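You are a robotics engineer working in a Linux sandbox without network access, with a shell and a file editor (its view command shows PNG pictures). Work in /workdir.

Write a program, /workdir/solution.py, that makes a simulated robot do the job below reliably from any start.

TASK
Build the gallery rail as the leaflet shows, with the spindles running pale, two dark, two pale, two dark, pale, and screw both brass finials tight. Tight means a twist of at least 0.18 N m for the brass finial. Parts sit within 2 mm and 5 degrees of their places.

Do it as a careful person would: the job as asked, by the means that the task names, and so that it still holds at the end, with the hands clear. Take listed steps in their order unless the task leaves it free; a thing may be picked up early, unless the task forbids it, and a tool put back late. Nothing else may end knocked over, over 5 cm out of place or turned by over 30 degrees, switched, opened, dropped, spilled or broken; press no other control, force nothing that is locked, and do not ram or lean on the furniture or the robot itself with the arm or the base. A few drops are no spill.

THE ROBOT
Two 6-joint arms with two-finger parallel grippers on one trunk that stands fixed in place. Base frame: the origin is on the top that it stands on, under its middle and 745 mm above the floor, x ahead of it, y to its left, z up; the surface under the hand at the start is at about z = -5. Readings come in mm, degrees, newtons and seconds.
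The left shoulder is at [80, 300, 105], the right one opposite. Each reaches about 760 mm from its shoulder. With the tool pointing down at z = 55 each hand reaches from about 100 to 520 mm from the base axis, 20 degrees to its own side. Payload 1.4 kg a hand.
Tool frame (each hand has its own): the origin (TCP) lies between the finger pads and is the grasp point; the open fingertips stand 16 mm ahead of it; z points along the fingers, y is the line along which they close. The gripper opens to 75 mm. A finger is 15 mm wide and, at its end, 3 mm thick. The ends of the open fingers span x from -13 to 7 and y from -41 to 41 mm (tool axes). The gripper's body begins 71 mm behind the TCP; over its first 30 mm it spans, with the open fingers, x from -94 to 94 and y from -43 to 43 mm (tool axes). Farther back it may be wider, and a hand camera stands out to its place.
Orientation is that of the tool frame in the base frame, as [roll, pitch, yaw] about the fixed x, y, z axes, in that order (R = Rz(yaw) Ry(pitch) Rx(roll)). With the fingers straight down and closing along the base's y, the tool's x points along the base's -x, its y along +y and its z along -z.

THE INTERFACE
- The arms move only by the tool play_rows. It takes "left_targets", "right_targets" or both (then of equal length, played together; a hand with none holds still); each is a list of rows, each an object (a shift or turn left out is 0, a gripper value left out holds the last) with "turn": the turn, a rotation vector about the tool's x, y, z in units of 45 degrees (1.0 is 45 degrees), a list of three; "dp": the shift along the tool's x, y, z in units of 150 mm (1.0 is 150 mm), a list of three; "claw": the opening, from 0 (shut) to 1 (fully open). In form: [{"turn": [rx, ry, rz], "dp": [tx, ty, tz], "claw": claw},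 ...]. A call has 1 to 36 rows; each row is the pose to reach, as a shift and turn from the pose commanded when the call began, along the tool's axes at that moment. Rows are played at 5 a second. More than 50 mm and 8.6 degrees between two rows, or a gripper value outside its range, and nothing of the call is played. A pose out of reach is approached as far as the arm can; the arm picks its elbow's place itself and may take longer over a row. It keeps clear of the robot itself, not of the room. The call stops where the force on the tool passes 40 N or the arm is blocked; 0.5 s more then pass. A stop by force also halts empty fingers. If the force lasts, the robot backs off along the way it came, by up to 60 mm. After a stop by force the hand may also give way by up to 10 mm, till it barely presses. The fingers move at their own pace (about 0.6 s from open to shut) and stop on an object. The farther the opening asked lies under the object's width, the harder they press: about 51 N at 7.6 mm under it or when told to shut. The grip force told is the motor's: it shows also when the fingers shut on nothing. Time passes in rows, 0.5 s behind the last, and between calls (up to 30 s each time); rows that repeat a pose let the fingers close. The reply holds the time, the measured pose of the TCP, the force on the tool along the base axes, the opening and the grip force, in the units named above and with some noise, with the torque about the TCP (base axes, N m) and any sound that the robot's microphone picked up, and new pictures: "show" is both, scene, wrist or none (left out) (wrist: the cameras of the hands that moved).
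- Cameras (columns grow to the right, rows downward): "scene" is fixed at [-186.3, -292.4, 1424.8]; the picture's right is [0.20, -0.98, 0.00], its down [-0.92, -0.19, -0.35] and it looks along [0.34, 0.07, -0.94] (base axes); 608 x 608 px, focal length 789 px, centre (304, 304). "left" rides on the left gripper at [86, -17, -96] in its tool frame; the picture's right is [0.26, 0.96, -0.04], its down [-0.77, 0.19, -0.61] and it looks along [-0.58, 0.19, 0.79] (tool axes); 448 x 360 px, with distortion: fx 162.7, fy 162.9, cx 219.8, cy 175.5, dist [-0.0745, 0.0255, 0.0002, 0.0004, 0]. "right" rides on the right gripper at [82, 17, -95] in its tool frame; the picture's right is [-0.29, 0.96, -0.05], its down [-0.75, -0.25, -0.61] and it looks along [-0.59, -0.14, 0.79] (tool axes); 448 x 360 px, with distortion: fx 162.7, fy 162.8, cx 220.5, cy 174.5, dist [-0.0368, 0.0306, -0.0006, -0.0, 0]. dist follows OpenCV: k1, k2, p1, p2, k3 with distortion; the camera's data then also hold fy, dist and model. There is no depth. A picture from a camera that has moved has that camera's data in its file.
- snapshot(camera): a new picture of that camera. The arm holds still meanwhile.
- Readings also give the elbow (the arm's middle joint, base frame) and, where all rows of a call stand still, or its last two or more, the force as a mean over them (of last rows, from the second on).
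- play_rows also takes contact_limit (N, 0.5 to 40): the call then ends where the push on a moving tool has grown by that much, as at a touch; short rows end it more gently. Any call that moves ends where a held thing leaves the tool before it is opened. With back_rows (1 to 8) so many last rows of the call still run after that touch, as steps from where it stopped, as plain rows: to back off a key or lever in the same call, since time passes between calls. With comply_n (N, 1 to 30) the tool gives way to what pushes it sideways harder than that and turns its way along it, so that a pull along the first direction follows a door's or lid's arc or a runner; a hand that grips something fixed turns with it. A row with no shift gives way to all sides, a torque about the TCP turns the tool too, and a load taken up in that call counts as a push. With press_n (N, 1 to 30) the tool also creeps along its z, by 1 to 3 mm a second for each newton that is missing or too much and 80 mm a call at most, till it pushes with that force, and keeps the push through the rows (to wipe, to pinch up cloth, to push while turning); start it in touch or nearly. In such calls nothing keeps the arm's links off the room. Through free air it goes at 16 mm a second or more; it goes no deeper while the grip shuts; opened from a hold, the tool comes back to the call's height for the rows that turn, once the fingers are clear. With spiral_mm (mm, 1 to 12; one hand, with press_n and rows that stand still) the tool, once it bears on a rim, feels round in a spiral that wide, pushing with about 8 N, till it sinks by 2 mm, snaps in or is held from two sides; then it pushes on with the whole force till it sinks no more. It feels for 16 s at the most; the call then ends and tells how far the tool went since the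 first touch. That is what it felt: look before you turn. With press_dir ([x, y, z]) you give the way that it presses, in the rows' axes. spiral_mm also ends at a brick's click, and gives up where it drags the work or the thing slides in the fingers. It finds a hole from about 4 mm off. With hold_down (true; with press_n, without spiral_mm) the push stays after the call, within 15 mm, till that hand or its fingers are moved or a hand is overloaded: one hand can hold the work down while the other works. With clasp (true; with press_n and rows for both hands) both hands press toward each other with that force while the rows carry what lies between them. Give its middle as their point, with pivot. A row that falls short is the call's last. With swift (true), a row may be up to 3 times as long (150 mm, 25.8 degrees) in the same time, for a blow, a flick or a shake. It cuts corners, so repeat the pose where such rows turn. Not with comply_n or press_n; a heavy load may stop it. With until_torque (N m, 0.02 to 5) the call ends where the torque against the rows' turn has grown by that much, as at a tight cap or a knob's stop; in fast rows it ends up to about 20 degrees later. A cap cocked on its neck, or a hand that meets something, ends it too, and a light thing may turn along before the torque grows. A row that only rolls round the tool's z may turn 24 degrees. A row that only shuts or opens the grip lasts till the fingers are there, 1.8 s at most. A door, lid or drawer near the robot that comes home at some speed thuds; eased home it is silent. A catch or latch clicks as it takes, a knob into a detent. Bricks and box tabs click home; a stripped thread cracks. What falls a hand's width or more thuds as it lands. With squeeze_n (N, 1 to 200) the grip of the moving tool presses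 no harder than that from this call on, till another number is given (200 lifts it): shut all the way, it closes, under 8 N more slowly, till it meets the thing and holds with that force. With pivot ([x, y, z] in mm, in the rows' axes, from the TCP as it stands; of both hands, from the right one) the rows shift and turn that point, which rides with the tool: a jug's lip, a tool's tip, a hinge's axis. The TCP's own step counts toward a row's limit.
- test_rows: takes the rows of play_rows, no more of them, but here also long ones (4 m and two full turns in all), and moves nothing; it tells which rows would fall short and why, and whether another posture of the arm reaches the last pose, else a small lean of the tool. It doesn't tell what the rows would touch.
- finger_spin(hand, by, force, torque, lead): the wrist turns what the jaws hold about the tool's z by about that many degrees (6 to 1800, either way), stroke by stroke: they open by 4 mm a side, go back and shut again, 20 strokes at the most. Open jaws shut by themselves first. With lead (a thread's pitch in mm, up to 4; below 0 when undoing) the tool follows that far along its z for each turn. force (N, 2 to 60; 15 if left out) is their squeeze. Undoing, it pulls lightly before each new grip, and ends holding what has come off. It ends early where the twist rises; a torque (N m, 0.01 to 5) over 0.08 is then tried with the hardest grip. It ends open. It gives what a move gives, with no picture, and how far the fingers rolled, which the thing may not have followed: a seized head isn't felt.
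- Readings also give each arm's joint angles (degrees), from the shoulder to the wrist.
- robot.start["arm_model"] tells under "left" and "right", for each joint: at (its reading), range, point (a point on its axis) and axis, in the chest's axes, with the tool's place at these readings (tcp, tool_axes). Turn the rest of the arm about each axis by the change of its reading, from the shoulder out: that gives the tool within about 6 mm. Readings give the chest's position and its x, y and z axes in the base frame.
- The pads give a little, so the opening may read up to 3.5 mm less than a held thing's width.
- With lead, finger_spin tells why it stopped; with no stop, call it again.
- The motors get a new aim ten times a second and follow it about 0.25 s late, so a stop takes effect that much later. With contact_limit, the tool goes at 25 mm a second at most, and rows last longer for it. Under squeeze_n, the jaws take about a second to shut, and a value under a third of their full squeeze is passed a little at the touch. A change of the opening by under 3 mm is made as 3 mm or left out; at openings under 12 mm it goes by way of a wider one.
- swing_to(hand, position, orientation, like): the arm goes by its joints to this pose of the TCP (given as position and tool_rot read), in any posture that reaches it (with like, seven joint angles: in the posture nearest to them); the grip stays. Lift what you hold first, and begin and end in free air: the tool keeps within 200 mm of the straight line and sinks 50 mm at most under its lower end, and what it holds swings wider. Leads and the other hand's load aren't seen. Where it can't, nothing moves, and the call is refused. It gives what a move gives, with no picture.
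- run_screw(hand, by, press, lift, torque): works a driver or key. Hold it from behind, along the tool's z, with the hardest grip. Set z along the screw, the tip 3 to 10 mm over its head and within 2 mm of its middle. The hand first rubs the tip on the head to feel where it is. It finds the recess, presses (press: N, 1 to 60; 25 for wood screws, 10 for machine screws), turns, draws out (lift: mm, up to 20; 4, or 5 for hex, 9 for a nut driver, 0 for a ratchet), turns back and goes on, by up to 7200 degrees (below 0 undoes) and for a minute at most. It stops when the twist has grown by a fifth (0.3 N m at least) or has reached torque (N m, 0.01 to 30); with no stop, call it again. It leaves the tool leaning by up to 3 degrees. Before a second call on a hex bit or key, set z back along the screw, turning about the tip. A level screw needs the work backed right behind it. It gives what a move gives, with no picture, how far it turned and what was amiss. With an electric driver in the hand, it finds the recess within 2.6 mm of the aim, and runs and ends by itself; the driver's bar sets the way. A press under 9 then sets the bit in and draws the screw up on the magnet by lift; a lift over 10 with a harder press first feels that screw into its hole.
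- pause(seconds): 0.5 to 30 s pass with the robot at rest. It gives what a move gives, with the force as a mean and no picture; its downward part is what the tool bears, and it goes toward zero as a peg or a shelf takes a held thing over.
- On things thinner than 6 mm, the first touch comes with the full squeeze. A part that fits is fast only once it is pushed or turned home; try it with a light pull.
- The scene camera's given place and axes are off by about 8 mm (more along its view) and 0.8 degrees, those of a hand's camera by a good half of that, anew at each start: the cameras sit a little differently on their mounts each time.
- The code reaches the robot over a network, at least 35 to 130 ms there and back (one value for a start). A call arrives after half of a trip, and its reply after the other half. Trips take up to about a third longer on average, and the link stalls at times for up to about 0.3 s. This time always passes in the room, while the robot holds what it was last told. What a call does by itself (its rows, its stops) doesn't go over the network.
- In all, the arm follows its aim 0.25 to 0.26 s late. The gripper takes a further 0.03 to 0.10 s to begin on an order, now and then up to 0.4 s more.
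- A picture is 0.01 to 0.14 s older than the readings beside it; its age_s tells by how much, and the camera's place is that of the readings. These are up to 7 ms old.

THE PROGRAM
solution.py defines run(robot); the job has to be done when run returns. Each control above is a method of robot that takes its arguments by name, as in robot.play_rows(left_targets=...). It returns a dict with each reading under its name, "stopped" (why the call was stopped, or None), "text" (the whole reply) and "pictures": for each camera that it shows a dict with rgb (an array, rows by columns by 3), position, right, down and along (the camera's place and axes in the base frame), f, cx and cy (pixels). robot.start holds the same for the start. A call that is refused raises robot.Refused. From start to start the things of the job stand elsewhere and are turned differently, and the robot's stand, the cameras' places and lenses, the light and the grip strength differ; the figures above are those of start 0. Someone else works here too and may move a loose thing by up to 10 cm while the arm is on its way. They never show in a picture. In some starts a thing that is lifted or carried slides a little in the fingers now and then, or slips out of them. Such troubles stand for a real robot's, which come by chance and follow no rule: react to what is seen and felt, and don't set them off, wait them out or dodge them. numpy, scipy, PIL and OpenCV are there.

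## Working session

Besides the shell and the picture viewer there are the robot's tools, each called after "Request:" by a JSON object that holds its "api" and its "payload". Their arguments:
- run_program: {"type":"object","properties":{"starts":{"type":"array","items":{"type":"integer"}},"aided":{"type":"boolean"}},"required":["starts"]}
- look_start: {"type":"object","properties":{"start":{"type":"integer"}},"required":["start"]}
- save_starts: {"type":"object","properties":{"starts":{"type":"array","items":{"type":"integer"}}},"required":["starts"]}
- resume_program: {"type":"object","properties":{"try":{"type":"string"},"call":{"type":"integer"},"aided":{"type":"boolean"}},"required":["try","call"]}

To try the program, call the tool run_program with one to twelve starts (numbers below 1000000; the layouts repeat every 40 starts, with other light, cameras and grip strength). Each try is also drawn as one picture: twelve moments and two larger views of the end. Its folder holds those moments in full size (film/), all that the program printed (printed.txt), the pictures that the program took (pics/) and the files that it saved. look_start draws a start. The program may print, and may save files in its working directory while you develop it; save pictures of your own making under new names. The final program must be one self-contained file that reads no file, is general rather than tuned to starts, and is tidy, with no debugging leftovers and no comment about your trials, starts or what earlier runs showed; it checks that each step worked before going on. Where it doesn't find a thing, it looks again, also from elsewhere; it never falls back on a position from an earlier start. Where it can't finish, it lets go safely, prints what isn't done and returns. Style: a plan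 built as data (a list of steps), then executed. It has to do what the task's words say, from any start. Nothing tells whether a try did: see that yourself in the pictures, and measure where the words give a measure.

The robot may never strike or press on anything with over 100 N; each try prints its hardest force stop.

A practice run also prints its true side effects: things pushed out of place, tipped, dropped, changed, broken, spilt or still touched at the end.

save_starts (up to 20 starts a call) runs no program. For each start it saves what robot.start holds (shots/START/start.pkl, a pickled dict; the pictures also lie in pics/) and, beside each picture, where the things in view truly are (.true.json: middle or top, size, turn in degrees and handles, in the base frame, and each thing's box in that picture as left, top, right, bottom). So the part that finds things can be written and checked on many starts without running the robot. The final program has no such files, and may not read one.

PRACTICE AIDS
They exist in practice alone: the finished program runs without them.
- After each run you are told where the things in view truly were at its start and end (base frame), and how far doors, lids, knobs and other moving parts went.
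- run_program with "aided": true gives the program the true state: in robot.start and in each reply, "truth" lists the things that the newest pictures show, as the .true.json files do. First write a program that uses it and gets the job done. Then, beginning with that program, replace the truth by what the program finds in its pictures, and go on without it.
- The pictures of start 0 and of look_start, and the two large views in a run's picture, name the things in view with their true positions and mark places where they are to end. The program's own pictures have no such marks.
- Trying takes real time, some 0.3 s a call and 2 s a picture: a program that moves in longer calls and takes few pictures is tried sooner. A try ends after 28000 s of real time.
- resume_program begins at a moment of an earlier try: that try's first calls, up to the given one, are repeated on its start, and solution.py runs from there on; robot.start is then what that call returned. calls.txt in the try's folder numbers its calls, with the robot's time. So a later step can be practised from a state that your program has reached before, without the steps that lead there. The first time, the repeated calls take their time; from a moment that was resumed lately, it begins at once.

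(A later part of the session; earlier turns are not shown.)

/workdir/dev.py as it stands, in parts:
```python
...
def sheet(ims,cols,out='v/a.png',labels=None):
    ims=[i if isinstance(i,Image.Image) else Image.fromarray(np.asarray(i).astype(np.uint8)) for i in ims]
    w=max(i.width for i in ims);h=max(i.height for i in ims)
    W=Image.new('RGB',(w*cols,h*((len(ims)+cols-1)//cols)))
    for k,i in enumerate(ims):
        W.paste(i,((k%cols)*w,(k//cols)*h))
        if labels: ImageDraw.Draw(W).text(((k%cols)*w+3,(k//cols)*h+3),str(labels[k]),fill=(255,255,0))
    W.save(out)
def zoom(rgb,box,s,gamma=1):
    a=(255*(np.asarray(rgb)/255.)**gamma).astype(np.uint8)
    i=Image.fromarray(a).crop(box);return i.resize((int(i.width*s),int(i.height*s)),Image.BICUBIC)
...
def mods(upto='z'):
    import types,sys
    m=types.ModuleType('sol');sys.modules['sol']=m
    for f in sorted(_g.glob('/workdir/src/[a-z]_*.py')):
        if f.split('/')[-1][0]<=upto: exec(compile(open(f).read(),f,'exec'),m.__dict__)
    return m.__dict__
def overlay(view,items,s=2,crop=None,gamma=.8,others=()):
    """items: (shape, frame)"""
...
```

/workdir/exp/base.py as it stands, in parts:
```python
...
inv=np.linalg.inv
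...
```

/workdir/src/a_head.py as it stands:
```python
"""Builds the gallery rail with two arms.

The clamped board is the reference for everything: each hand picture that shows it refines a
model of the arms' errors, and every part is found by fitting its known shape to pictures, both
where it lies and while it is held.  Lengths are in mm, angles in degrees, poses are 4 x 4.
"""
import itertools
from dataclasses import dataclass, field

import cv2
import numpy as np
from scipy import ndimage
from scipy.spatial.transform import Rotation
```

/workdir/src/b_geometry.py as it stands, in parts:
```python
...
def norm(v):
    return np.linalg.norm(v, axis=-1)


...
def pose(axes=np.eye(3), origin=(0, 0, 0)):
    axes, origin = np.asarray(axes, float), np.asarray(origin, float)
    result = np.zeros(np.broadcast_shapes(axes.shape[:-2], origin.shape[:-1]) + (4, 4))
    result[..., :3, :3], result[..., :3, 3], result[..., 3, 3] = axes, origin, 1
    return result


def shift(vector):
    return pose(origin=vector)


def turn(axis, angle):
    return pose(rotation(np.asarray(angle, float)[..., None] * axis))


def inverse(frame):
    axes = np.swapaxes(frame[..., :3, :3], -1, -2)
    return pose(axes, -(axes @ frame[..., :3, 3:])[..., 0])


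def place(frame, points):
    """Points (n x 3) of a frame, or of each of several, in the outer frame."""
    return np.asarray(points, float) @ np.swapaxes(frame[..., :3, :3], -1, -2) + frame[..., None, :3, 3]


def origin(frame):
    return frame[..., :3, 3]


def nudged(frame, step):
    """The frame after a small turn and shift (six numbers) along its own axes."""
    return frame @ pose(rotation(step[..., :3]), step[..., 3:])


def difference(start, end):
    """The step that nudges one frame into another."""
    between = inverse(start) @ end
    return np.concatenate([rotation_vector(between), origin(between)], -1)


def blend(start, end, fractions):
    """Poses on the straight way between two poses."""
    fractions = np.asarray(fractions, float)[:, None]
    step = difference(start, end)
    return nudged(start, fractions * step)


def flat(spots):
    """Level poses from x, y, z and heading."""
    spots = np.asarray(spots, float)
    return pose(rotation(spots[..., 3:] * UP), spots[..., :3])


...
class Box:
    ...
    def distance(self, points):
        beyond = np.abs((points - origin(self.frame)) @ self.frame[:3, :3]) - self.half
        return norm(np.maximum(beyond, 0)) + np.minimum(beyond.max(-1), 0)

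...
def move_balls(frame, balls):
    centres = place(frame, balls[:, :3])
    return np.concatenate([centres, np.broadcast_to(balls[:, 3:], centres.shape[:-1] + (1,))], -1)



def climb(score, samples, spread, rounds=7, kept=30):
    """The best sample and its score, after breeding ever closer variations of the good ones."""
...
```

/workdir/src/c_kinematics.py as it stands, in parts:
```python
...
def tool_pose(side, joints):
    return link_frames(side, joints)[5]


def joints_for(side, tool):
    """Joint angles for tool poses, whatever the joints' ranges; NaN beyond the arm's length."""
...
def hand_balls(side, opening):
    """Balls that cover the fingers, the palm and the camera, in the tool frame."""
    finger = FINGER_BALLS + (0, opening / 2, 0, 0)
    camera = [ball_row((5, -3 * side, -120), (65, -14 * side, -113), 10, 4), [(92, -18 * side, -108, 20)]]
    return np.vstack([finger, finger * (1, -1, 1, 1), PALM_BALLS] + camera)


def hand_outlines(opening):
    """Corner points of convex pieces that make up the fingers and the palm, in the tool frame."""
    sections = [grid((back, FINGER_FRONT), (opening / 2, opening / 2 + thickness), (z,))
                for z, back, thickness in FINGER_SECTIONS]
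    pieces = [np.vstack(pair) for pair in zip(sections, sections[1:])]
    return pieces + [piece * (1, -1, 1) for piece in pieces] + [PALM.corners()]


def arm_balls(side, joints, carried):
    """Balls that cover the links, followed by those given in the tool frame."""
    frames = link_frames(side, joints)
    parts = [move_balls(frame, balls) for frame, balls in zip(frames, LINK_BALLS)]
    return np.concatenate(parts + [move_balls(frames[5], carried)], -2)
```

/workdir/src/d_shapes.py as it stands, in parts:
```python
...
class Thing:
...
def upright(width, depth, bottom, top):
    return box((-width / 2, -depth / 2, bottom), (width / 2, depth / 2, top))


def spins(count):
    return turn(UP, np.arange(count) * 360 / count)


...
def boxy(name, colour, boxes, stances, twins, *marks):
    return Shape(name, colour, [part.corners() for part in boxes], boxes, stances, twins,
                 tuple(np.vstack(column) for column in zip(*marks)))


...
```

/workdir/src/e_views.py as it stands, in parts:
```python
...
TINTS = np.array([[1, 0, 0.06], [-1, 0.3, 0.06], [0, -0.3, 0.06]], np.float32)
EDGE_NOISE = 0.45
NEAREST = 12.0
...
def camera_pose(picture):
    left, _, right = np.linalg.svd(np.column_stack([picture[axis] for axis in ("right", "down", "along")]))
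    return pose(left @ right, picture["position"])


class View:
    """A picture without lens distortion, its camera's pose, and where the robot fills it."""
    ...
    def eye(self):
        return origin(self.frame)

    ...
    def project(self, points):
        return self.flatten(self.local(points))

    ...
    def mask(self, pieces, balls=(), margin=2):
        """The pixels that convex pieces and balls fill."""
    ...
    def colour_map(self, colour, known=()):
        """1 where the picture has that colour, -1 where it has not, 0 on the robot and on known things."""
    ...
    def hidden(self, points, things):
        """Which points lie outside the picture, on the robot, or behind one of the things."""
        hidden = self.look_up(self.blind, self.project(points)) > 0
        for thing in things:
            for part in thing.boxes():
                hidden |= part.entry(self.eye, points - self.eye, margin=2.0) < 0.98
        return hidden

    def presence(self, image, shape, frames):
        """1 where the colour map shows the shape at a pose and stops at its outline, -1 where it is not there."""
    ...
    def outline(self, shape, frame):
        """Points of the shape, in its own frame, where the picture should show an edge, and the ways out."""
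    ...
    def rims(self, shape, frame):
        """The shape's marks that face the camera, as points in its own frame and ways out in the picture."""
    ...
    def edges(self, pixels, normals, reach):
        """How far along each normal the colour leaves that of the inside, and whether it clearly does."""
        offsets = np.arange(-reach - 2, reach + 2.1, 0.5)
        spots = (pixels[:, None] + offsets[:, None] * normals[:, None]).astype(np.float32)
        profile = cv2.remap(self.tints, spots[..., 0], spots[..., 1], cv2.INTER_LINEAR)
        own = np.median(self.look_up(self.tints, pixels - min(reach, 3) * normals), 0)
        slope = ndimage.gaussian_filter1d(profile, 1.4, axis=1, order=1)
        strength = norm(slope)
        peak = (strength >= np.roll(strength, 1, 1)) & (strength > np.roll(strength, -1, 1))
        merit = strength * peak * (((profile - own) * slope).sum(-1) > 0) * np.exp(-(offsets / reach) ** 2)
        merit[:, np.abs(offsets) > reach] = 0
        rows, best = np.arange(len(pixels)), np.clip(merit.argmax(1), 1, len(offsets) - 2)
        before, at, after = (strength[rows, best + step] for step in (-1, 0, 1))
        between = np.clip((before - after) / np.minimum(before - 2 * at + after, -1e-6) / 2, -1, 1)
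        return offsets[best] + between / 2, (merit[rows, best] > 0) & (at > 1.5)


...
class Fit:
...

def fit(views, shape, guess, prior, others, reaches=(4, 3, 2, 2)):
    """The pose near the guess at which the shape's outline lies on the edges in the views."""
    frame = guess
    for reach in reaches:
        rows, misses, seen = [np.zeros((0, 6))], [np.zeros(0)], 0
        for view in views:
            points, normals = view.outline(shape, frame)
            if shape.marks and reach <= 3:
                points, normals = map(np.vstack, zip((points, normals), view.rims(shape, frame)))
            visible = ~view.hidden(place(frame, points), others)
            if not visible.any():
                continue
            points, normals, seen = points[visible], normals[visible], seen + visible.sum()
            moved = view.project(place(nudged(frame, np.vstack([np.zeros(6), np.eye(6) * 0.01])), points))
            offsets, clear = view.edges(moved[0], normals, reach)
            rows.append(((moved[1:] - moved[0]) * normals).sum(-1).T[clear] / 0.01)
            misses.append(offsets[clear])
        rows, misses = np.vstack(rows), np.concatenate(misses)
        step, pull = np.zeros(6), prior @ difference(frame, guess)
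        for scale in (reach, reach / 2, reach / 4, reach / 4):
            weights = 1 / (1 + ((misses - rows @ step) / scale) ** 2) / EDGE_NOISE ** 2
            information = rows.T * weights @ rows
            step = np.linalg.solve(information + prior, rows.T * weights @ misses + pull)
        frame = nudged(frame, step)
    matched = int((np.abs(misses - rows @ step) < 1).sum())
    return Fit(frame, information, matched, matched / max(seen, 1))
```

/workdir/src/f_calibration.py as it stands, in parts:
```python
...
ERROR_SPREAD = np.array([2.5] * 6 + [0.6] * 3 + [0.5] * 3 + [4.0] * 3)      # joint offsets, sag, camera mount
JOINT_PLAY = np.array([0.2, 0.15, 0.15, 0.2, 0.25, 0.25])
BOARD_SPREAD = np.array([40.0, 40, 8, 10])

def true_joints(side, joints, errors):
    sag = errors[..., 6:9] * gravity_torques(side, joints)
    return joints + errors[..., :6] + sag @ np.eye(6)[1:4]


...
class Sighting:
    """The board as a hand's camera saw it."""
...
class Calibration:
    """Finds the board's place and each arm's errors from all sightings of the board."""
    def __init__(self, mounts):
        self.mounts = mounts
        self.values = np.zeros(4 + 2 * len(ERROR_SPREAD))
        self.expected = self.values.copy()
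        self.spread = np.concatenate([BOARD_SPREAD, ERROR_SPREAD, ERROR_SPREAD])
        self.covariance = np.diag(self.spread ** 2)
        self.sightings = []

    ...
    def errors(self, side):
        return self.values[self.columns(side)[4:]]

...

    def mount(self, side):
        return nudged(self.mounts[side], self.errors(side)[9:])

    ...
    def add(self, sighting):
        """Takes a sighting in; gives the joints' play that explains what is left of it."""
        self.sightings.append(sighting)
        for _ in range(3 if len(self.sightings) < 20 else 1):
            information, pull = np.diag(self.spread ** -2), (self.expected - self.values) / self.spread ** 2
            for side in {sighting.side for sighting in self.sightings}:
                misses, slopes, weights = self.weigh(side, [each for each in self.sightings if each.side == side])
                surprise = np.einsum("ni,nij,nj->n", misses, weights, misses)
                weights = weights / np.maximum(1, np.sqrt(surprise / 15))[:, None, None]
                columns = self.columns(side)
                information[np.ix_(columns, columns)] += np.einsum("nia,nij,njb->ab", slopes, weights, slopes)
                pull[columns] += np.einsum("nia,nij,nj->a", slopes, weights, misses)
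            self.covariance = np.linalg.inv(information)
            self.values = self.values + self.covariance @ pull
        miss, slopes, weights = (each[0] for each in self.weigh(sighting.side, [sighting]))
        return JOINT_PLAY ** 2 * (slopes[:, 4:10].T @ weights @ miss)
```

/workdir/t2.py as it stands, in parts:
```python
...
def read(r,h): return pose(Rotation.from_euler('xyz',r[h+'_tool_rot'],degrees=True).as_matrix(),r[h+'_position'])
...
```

```bash
cd /workdir && python3 - <<'E'
s=open('src/e_views.py').read()
import re
s=re.sub(r"self.tints = .*","self.tints = 55 * (np.maximum(self.rgb, 0) / 120) ** GAMMA @ TINTS",s)
s=s.replace("EDGE_NOISE = 0.45","GAMMA, EDGE_NOISE = 2.2, 0.45")
s=s.replace("(merit[rows, best] > 0) & (at > 1.5)","(merit[rows, best] > 0) & (at > 0.15 + 0.05 * profile[..., 2].max(1))")
a=s.index('def fit(')
s=s[:a]+'''def fit(views, shape, guess, prior, others, reaches=(4, 3, 2, 2), stance=AS_IS):
    """The frame near the guess in which the shape, standing in that stance, lies on the views' edges."""
    frame = guess
    for reach in reaches:
        rows, misses, seen = [np.zeros((0, 6))], [np.zeros(0)], 0
        for view in views:
            points, normals = view.outline(shape, frame @ stance)
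            if shape.marks and reach <= 3:
                points, normals = map(np.vstack, zip((points, normals), view.rims(shape, frame @ stance)))
            visible = ~view.hidden(place(frame @ stance, points), others)
            if not visible.any():
                continue
            points, normals, seen = place(stance, points[visible]), normals[visible], seen + visible.sum()
            moved = view.project(place(nudged(frame, np.vstack([np.zeros(6), np.eye(6) * 0.01])), points))
            offsets, clear = view.edges(moved[0], normals, reach)
            rows.append(((moved[1:] - moved[0]) * normals).sum(-1).T[clear] / 0.01)
            misses.append(offsets[clear])
        rows, misses = np.vstack(rows), np.concatenate(misses)
        step, pull = np.zeros(6), prior @ difference(frame, guess)
        for scale in (reach, reach / 2, reach / 4, reach / 4):
            weights = 1 / (1 + ((misses - rows @ step) / scale) ** 2) / EDGE_NOISE ** 2
            information = rows.T * weights @ rows
            step = np.linalg.solve(information + prior, rows.T * weights @ misses + pull)
        frame = nudged(frame, step)
    matched = int((np.abs(misses - rows @ step) < 1).sum())
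    return Fit(frame, information, matched, matched / max(seen, 1))
'''
open('src/e_views.py','w').write(s)
s=open('src/f_calibration.py').read()
s=s.replace("        self.expected = self.values.copy()\n","        self.values[2] = BOARD_THICKNESS + TABLE_HEIGHT\n        self.expected = self.values.copy()\n")
s=s.replace("BOARD_SPREAD = np.array([40.0, 40, 8, 10])","BOARD_SPREAD = np.array([40.0, 40, 5, 10])\nTABLE_HEIGHT = -5.0")
s=s.replace("weights = weights / np.maximum(1, np.sqrt(surprise / 15))[:, None, None]","weights = weights / (1 + surprise / (20 + 3 * np.median(surprise)))[:, None, None]")
s=s.replace("JOINT_PLAY = np.array([0.2, 0.15, 0.15, 0.2, 0.25, 0.25])","JOINT_PLAY = np.array([0.17, 0.12, 0.12, 0.17, 0.2, 0.2])")
open('src/f_calibration.py','w').write(s)
s=open('src/a_head.py').read()
s=s.replace("from scipy.spatial.transform","from scipy.spatial.distance import cdist\nfrom scipy.spatial.transform")
open('src/a_head.py','w').write(s)
E
cat > src/g_paths.py <<'E'

# ----------------------------------------------------------------------------- finding ways

SWEEP = np.array([6.0, 6, 6, 3.5, 3, 2.5])      # about how far a degree of each joint moves the hand
JOINT_RESERVE = np.array([3.0, 3, 22, 2, 12, 3])
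ROBOT_GAP, TRAVEL_GAP = 35.0, 18.0


class Trouble(Exception):
    """A step cannot go on as planned."""


def in_range(joints, reserve=0.0):
    low, high = JOINT_LOW + JOINT_RESERVE + reserve, JOINT_HIGH - np.minimum(JOINT_RESERVE, 12) - reserve
    return ((joints >= low) & (joints <= high)).all(-1)


def effort(start, end):
    return norm((end - start) * SWEEP)


def stretch(start, end, spacing=10.0):
    return np.linspace(start, end, int(effort(start, end) / spacing) + 2)


@dataclass
class Room:
    """What one arm has to keep clear of, in the base frame."""
    side: int
    carried: np.ndarray         # balls that cover the hand and its load, in the tool frame
    table: float
    boxes: list
    robot: np.ndarray           # balls that cover the rest of the robot

    def clearance(self, joints):
        """The smallest gap at each of these postures; a gap to the robot counts for less."""
        balls = arm_balls(self.side, joints, self.carried)
        trunk, links = len(LINK_BALLS[0]), sum(map(len, LINK_BALLS))
        own, balls = balls[:, :trunk + len(LINK_BALLS[1])], balls[:, trunk:]
        centres, radii = balls[..., :3], balls[..., 3]
        gaps = centres[..., 2] - radii - self.table
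        for part in self.boxes:
            near = centres[..., 2] - radii < part.corners()[:, 2].max() + 2 * TRAVEL_GAP
            gaps[near] = np.minimum(gaps[near], part.distance(centres[near]) - radii[near])
        bulky = balls[:, radii[0] > 8]
        others = (cdist(bulky[..., :3].reshape(-1, 3), self.robot[:, :3]) - self.robot[:, 3]).min(1)
        others = (others.reshape(len(balls), -1) - bulky[..., 3]).min(1)
        hand = balls[:, links - trunk:][:, self.carried[:, 3] > 8]
        itself = (norm(hand[:, :, None, :3] - own[:, None, :, :3]) - hand[:, :, None, 3] - own[:, None, :, 3]).min((1, 2))
        return np.minimum(gaps.min(1), np.minimum(others - ROBOT_GAP + TRAVEL_GAP, itself))

    def way(self, start, goal):
        """Postures that lead from one to the other through free air; it may be tight near both ends."""
        ends = np.array([start, goal])
        tight = self.clearance(ends) - 1

        def free_part(one, other):
            path = stretch(one, other)
            needed = np.minimum((tight + 0.12 * effort(ends, path[:, None])).min(1), TRAVEL_GAP)
            return path[:np.append(self.clearance(path) < needed, True).argmax()], len(path)

        def free(one, other):
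            path, length = free_part(one, other)
            return len(path) == length

        def grow(tree, target):
            branch = min(tree, key=lambda branch: effort(branch[-1], target))
            path, length = free_part(branch[-1], target)
            if len(path) > 2 or len(path) == length:
                tree.append(branch + [path[-1 if len(path) == length else -2]])
            return len(path) == length

        trees = [[start]], [[goal]]
        for number in range(400):
            one, other = trees[number % 2], trees[1 - number % 2]
            if number:
                target = start + RANDOM.random() * (goal - start) + RANDOM.normal(size=6) * min(8 + number / 2, 45)
                grow(one, np.clip(target, JOINT_LOW + JOINT_RESERVE, JOINT_HIGH - np.minimum(JOINT_RESERVE, 12)))
            if grow(other, one[-1][-1]):
                return shortened(trees[0][-1] + trees[1][-1][::-1][1:], free)
        raise Trouble("there is no free way for the arm")


def shortened(corners, free):
    for _ in range(25 * (len(corners) > 2)):
        first, last = np.sort(RANDOM.integers(len(corners) - 1, size=2))
        one, other = (corners[index] + RANDOM.random() * (corners[index + 1] - corners[index]) for index in (first, last))
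        if first < last and free(one, other):
            corners = corners[:first + 1] + [one, other] + corners[last + 1:]
    return np.vstack([stretch(one, other, 5.0) for one, other in zip(corners, corners[1:])])
E
cat > src/h_arm.py <<'E'

# ----------------------------------------------------------------------------- the robot at work

ROW_SHIFT, ROW_TURN, MOST_ROWS = 44.0, 7.6, 36
TABLE = -BOARD_THICKNESS


class Bench:
    """The robot and what is known of the things before it.  Poses are in the board's frame."""

    def __init__(self, robot):
        self.robot, self.reply = robot, robot.start
        self.arms = [Arm(self, name) for name in SIDES]
        self.calibration = Calibration({arm.side: inverse(arm.read_tool()) @ camera_pose(robot.start["pictures"][arm.name])
                                        for arm in self.arms})
        self.things = []
        self.board_found = False

    def call(self, control, **arguments):
        try:
            self.reply = getattr(self.robot, control)(**arguments)
        except self.robot.Refused as refusal:
            raise Trouble(f"the robot refused a move ({refusal})") from refusal
        return self.reply

    def base(self):
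        return inverse(self.calibration.board())

    def but(self, *things):
        return [thing for thing in self.things if thing not in things]

    def all_of(self, *shapes):
        return [thing for thing in self.things if thing.shape in shapes]

    def blank_robot(self, view, own=None):
        """Marks the pixels that the robot fills."""
        pieces = [part.moved(self.base()).corners() for part in FOOT_PLATES]
        balls = [TRUNK_BALLS]
        for arm in self.arms:
            if arm is own:
                tool = view.frame @ inverse(self.calibration.mount(arm.side))
                pieces += [place(tool, piece) for piece in hand_outlines(arm.opening)]
            balls.append(arm_balls(arm.side, arm.true(arm.joints), arm.balls()[:0 if arm is own else None]))
        view.blind |= view.mask(pieces, margin=3 if self.calibration.knows(own) else 8)
        view.blind |= view.mask([], move_balls(self.base(), np.vstack(balls)), margin=3)


class Arm:
    def __init__(self, bench, name):
        self.bench, self.name, self.side = bench, name, SIDES[name]
        self.trim = np.zeros(6)     # the joints' play, as last seen
        self.held, self.grip = None, None

    def reading(self, name):
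        return self.bench.reply[f"{self.name}_{name}"]

    def read_tool(self):
        return pose(Rotation.from_euler("xyz", self.reading("tool_rot"), degrees=True).as_matrix(), self.reading("position"))

    @property
    def joints(self):
        joints = joints_for(self.side, self.read_tool())
        return joints if np.isfinite(joints).all() else np.delete(self.reading("joint angles"), 2)

    @property
    def opening(self):
        return self.reading("gripper_width")

    def true(self, joints):
        return true_joints(self.side, joints, self.bench.calibration.errors(self.side)) + self.trim

    def tool(self, joints=None):
        """Where the tool truly is at these readings."""
        return self.bench.base() @ tool_pose(self.side, self.true(self.joints if joints is None else joints))

    def posture(self, tools):
        """The readings at which the tool truly is at these poses."""
        wanted = joints = joints_for(self.side, self.bench.calibration.board() @ tools)
        known = np.isfinite(wanted).all(-1, keepdims=True)
        wanted = joints = np.where(known, wanted, JOINT_LOW - 90)
        for _ in range(2):
            joints = joints + wanted - self.true(joints)
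        return joints

    def balls(self, opening=None, load=None):
        """Balls that cover the hand and a load, which is a shape and its frame in the tool's."""
        balls = hand_balls(self.side, self.opening if opening is None else opening)
        return balls if load is None else np.vstack([balls, move_balls(load[1], load[0].balls)])

    def load(self):
        return self.held and (self.held.shape, self.grip)

    def room(self, opening=None, load=None, without=(), alone=False):
        """What this arm has to keep clear of; alone leaves out the other arm, which can make way."""
        board = self.bench.calibration.board()
        boxes = [part.moved(board) for thing in self.bench.but(*without) for part in thing.boxes()]
        other, = (arm for arm in self.bench.arms if arm is not self)
        rest = arm_balls(other.side, other.true(other.joints), other.balls(load=other.load()))
        robot = np.vstack([TRUNK_BALLS, rest[:len(LINK_BALLS[0])] if alone else rest[rest[:, 3] > 8]])
        return Room(self.side, self.balls(opening, load), origin(board)[2] + TABLE, boxes + FOOT_PLATES, robot)

    def send(self, postures, openings=None, **options):
        """Plays one row for each posture; tells why the robot stopped, if it did."""
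        for first in range(0, len(postures), MOST_ROWS):
            steps = difference(self.read_tool(), tool_pose(self.side, postures[first:first + MOST_ROWS]))
            rows = [{"turn": list(step[:3] / 45), "dp": list(step[3:] / 150)} for step in steps]
            if openings is not None:
                for row, opening in zip(rows, np.broadcast_to(openings, len(postures))[first:]):
                    row["claw"] = float(np.clip(opening / FULL_OPENING, 0, 1))
            reply = self.bench.call("play_rows", **{f"{self.name}_targets": rows}, **options)
            if reply["stopped"]:
                trace(self.name, "stopped:", reply["stopped"], self.reading("contact_force"))  # dev
                return reply["stopped"]
        return None

    def follow(self, path, speed=1.0, opening=None, **options):
        """Moves along postures that lie close together, at a share of the top speed."""
        tools = tool_pose(self.side, path)
        steps = difference(tools[:-1], tools[1:])
        clock = np.append(0, np.cumsum(np.maximum(norm(steps[:, :3]) / ROW_TURN, norm(steps[:, 3:]) / ROW_SHIFT)) / speed)
        ticks = np.linspace(0, clock[-1], int(clock[-1]) + 2)[1:]
        return self.send(np.column_stack([np.interp(ticks, clock, column) for column in path.T]), opening, **options)

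    def line(self, target, speed=0.4, **options):
        """Takes the tool straight to a pose."""
        start = self.tool()
        step = difference(start, target)
        path = self.posture(blend(start, target, np.linspace(0, 1, int(max(norm(step[:3]), norm(step[3:]) / 4)) + 2)))
        if not ((path > JOINT_LOW - 4) & (path < JOINT_HIGH + 4)).all():
            raise Trouble(f"the {self.name} arm does not reach that far")
        return self.follow(path, speed, **options)

    def settle(self, target, within=0.6, tries=4):
        """Works off what the joints' friction leaves between the tool and a pose."""
        for _ in range(tries):
            miss = difference(self.tool(), target)
            if norm(miss[3:]) < within and norm(miss[:3]) < within:
                return
            self.line(target)

    def travel(self, goal, opening=None):
        """Goes to a posture through free air."""
        self.trim = np.zeros(6)
        for _ in range(4):
            widest = self.opening if opening is None else max(opening, self.opening)
            path = self.room(widest, self.load()).way(self.true(self.joints), self.true(goal))
            stopped = self.follow(path + np.linspace(self.joints - path[0], goal - path[-1], len(path)), opening=opening)
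            if stopped:
                raise Trouble(f"the {self.name} arm was stopped on its way ({stopped})")
            if effort(self.joints, goal) < 25:
                return
            trace(self.name, "fell short", self.joints - goal, self.bench.reply["text"][:300])  # dev
        raise Trouble(f"the {self.name} arm does not get where it should")

    def fingers(self, opening):
        self.send(np.array([self.joints] * 3), opening)

    def look(self, careful=False):
        """A picture from this hand; where it shows the board, it also improves the calibration."""
        calibration = self.bench.calibration
        picture = self.bench.robot.snapshot(camera=self.name)["pictures"][self.name]
        joints = joints_for(self.side, camera_pose(picture) @ inverse(calibration.mounts[self.side]))
        view = View(picture, self.tool(joints) @ calibration.mount(self.side))
        view.arm, view.joints = self, joints
        self.bench.blank_robot(view, self)
        if self.bench.board_found:
            self.sight_board(view)
        seen(view)  # dev
        return view

    def sight_board(self, view):
        calibration = self.bench.calibration
        doubt = calibration.doubt(self.side, view.joints)
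        view.frame = (self.tool(view.joints)) @ calibration.mount(self.side)
        covers = self.bench.but(*self.bench.all_of(BOARD))
        if self.held:
            covers = covers + [Thing(self.held.shape, self.tool(view.joints) @ self.grip)]
        found = align(view, doubt, covers)
        trace(self.name, "board", found.matched, round(found.share, 2), difference(AS_IS, found.frame))  # dev
        view.anchored = found.matched >= 30 and found.share >= 0.6
        if view.anchored:
            self.trim = calibration.add(Sighting(self.side, view.joints, inverse(view.frame) @ found.frame, found.information))
            view.frame = self.tool(view.joints) @ calibration.mount(self.side)


def align(view, doubt, covers):
    """Where the view shows the board, whose step from its expected pose has this covariance."""
    guess, spread, prior = AS_IS, np.linalg.cholesky(doubt), np.linalg.inv(doubt) / 6
    if np.sqrt(np.trace(doubt[3:, 3:])) > 8:
        image = view.colour_map("warm")
        best, _ = climb(lambda steps: view.presence(image, BOARD, nudged(AS_IS, steps @ spread.T)) - norm(steps) ** 2 / 500,
                        RANDOM.normal(size=(1500, 6)), 0.5)
        guess = nudged(AS_IS, spread @ best)
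        guess = fit([view], BOARD, guess, prior, moved(covers, guess), (10, 7, 5, 4)).frame
    return fit([view], BOARD_TOP, guess, prior, moved(covers, guess), (4, 3, 2, 2))


def moved(things, frame):
    return [Thing(thing.shape, frame @ thing.frame) for thing in things]
E
python3 - <<'E'
s=open('/workdir/src/f_calibration.py').read()
s=s.replace('''    def mount(self, side):''','''    def knows(self, arm):
        return arm is not None and sum(sighting.side == arm.side for sighting in self.sightings) >= 4

    def mount(self, side):''')
open('/workdir/src/f_calibration.py','w').write(s)
E
python3 - <<'E'
from dev import *
L=pickle.load(open('/workdir/runs/007_start9/log.pkl','rb'))
print([e['tag'] for e in L])
for e in L:
    for t in e['truth'] or []:
        if 'leaflet' in t['name']: print(t);break
    else: continue
    break
sheet([zoom(e['pic']['rgb'],(0,0,448,360),1.3,.8) for e in L if e['tag'] in('leaf1','leaf2','leaf3')],3)
E
```

```text
['sp1', 'sp2', 'rod', 'leaf1', 'leaf2', 'leaf3', 'f1', 'f2', 'f3', 'p1', 'p2', 'p3', 'p4', 'r1', 'r2', 'r3', 'r4', 'under']
{'name': 'gallery rail leaflet', 'centre': [605.0, 42.0, 127.0], 'size': [420.0, 193.0, 265.0], 'yaw': -86.0, 'tilt': 0, 'foot_top_z': [-5.0, 260.0]}
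```

View /workdir/v/a.png

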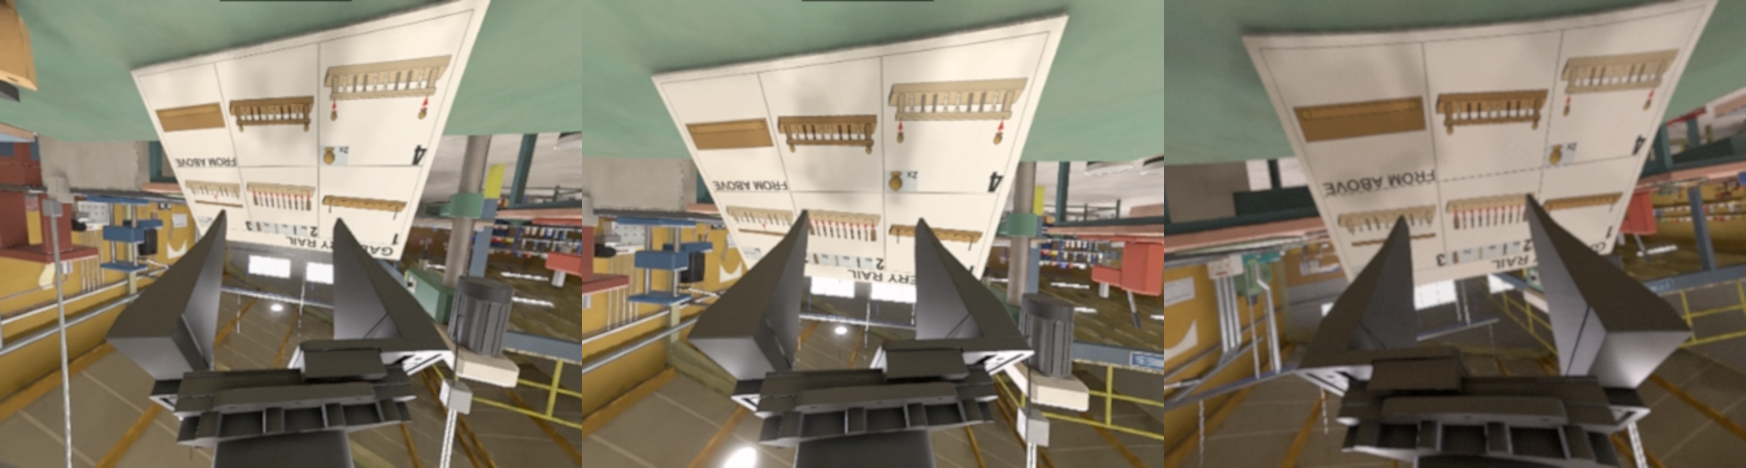

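```bash
cd /workdir && cat > t3.py <<'E'
from dev import *
import json
globals().update(mods('f'))
ims=[]
for s in (0,3,31,22,7,14):
    st=pickle.load(open(f'shots/{s}/start.pkl','rb'));p=st['pictures']['scene'];v=View(p,camera_pose(p))
    t=[t for t in json.load(open(f'shots/{s}/pics/000_scene.true.json'))['things'] if 'leaflet' in t['name']][0]
    F=flat([*t['centre'][:2],t['foot_top_z'][0],t['yaw']])
    sh=boxy('l','bright',[upright(420,3,0,304).moved(shift((0,-95,1))@turn(X,-30))],[],spins(1))
    back=boxy('l','bright',[box((-210,-96,0),(210,96,.1))],[],spins(1))
    ims.append(overlay(v,[(sh,F),(back,F)],2,(t['centre'],145)));print(t)
sheet(ims,3)
E
python3 t3.py
```

```text
{'name': 'gallery rail leaflet', 'centre': [557.0, -67.0, 128.0], 'size': [420.0, 193.0, 265.0], 'yaw': -80.0, 'tilt': 0, 'foot_top_z': [-5.0, 261.0], 'box': [139, 77, 380, 225]}
{'name': 'gallery rail leaflet', 'centre': [687.0, -112.0, 131.0], 'size': [420.0, 193.0, 265.0], 'yaw': -52.0, 'tilt': 0, 'foot_top_z': [-1.0, 264.0], 'box': [332, 75, 562, 282]}
{'name': 'gallery rail leaflet', 'centre': [600.0, -36.0, 126.0], 'size': [420.0, 193.0, 265.0], 'yaw': -48.0, 'tilt': 0, 'foot_top_z': [-6.0, 259.0], 'box': [272, 56, 560, 261]}
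{'name': 'gallery rail leaflet', 'centre': [619.0, -204.0, 129.0], 'size': [420.0, 193.0, 265.0], 'yaw': -87.0, 'tilt': 0, 'foot_top_z': [-4.0, 261.0], 'box': [120, 184, 303, 357]}
{'name': 'gallery rail leaflet', 'centre': [622.0, -212.0, 128.0], 'size': [420.0, 193.0, 265.0], 'yaw': -95.0, 'tilt': 0, 'foot_top_z': [-4.0, 261.0], 'box': [319, 212, 513, 377]}
{'name': 'gallery rail leaflet', 'centre': [610.0, 262.0, 129.0], 'size': [420.0, 193.0, 265.0], 'yaw': -93.0, 'tilt': 0, 'foot_top_z': [-4.0, 262.0], 'box': [311, 219, 452, 361]}
```

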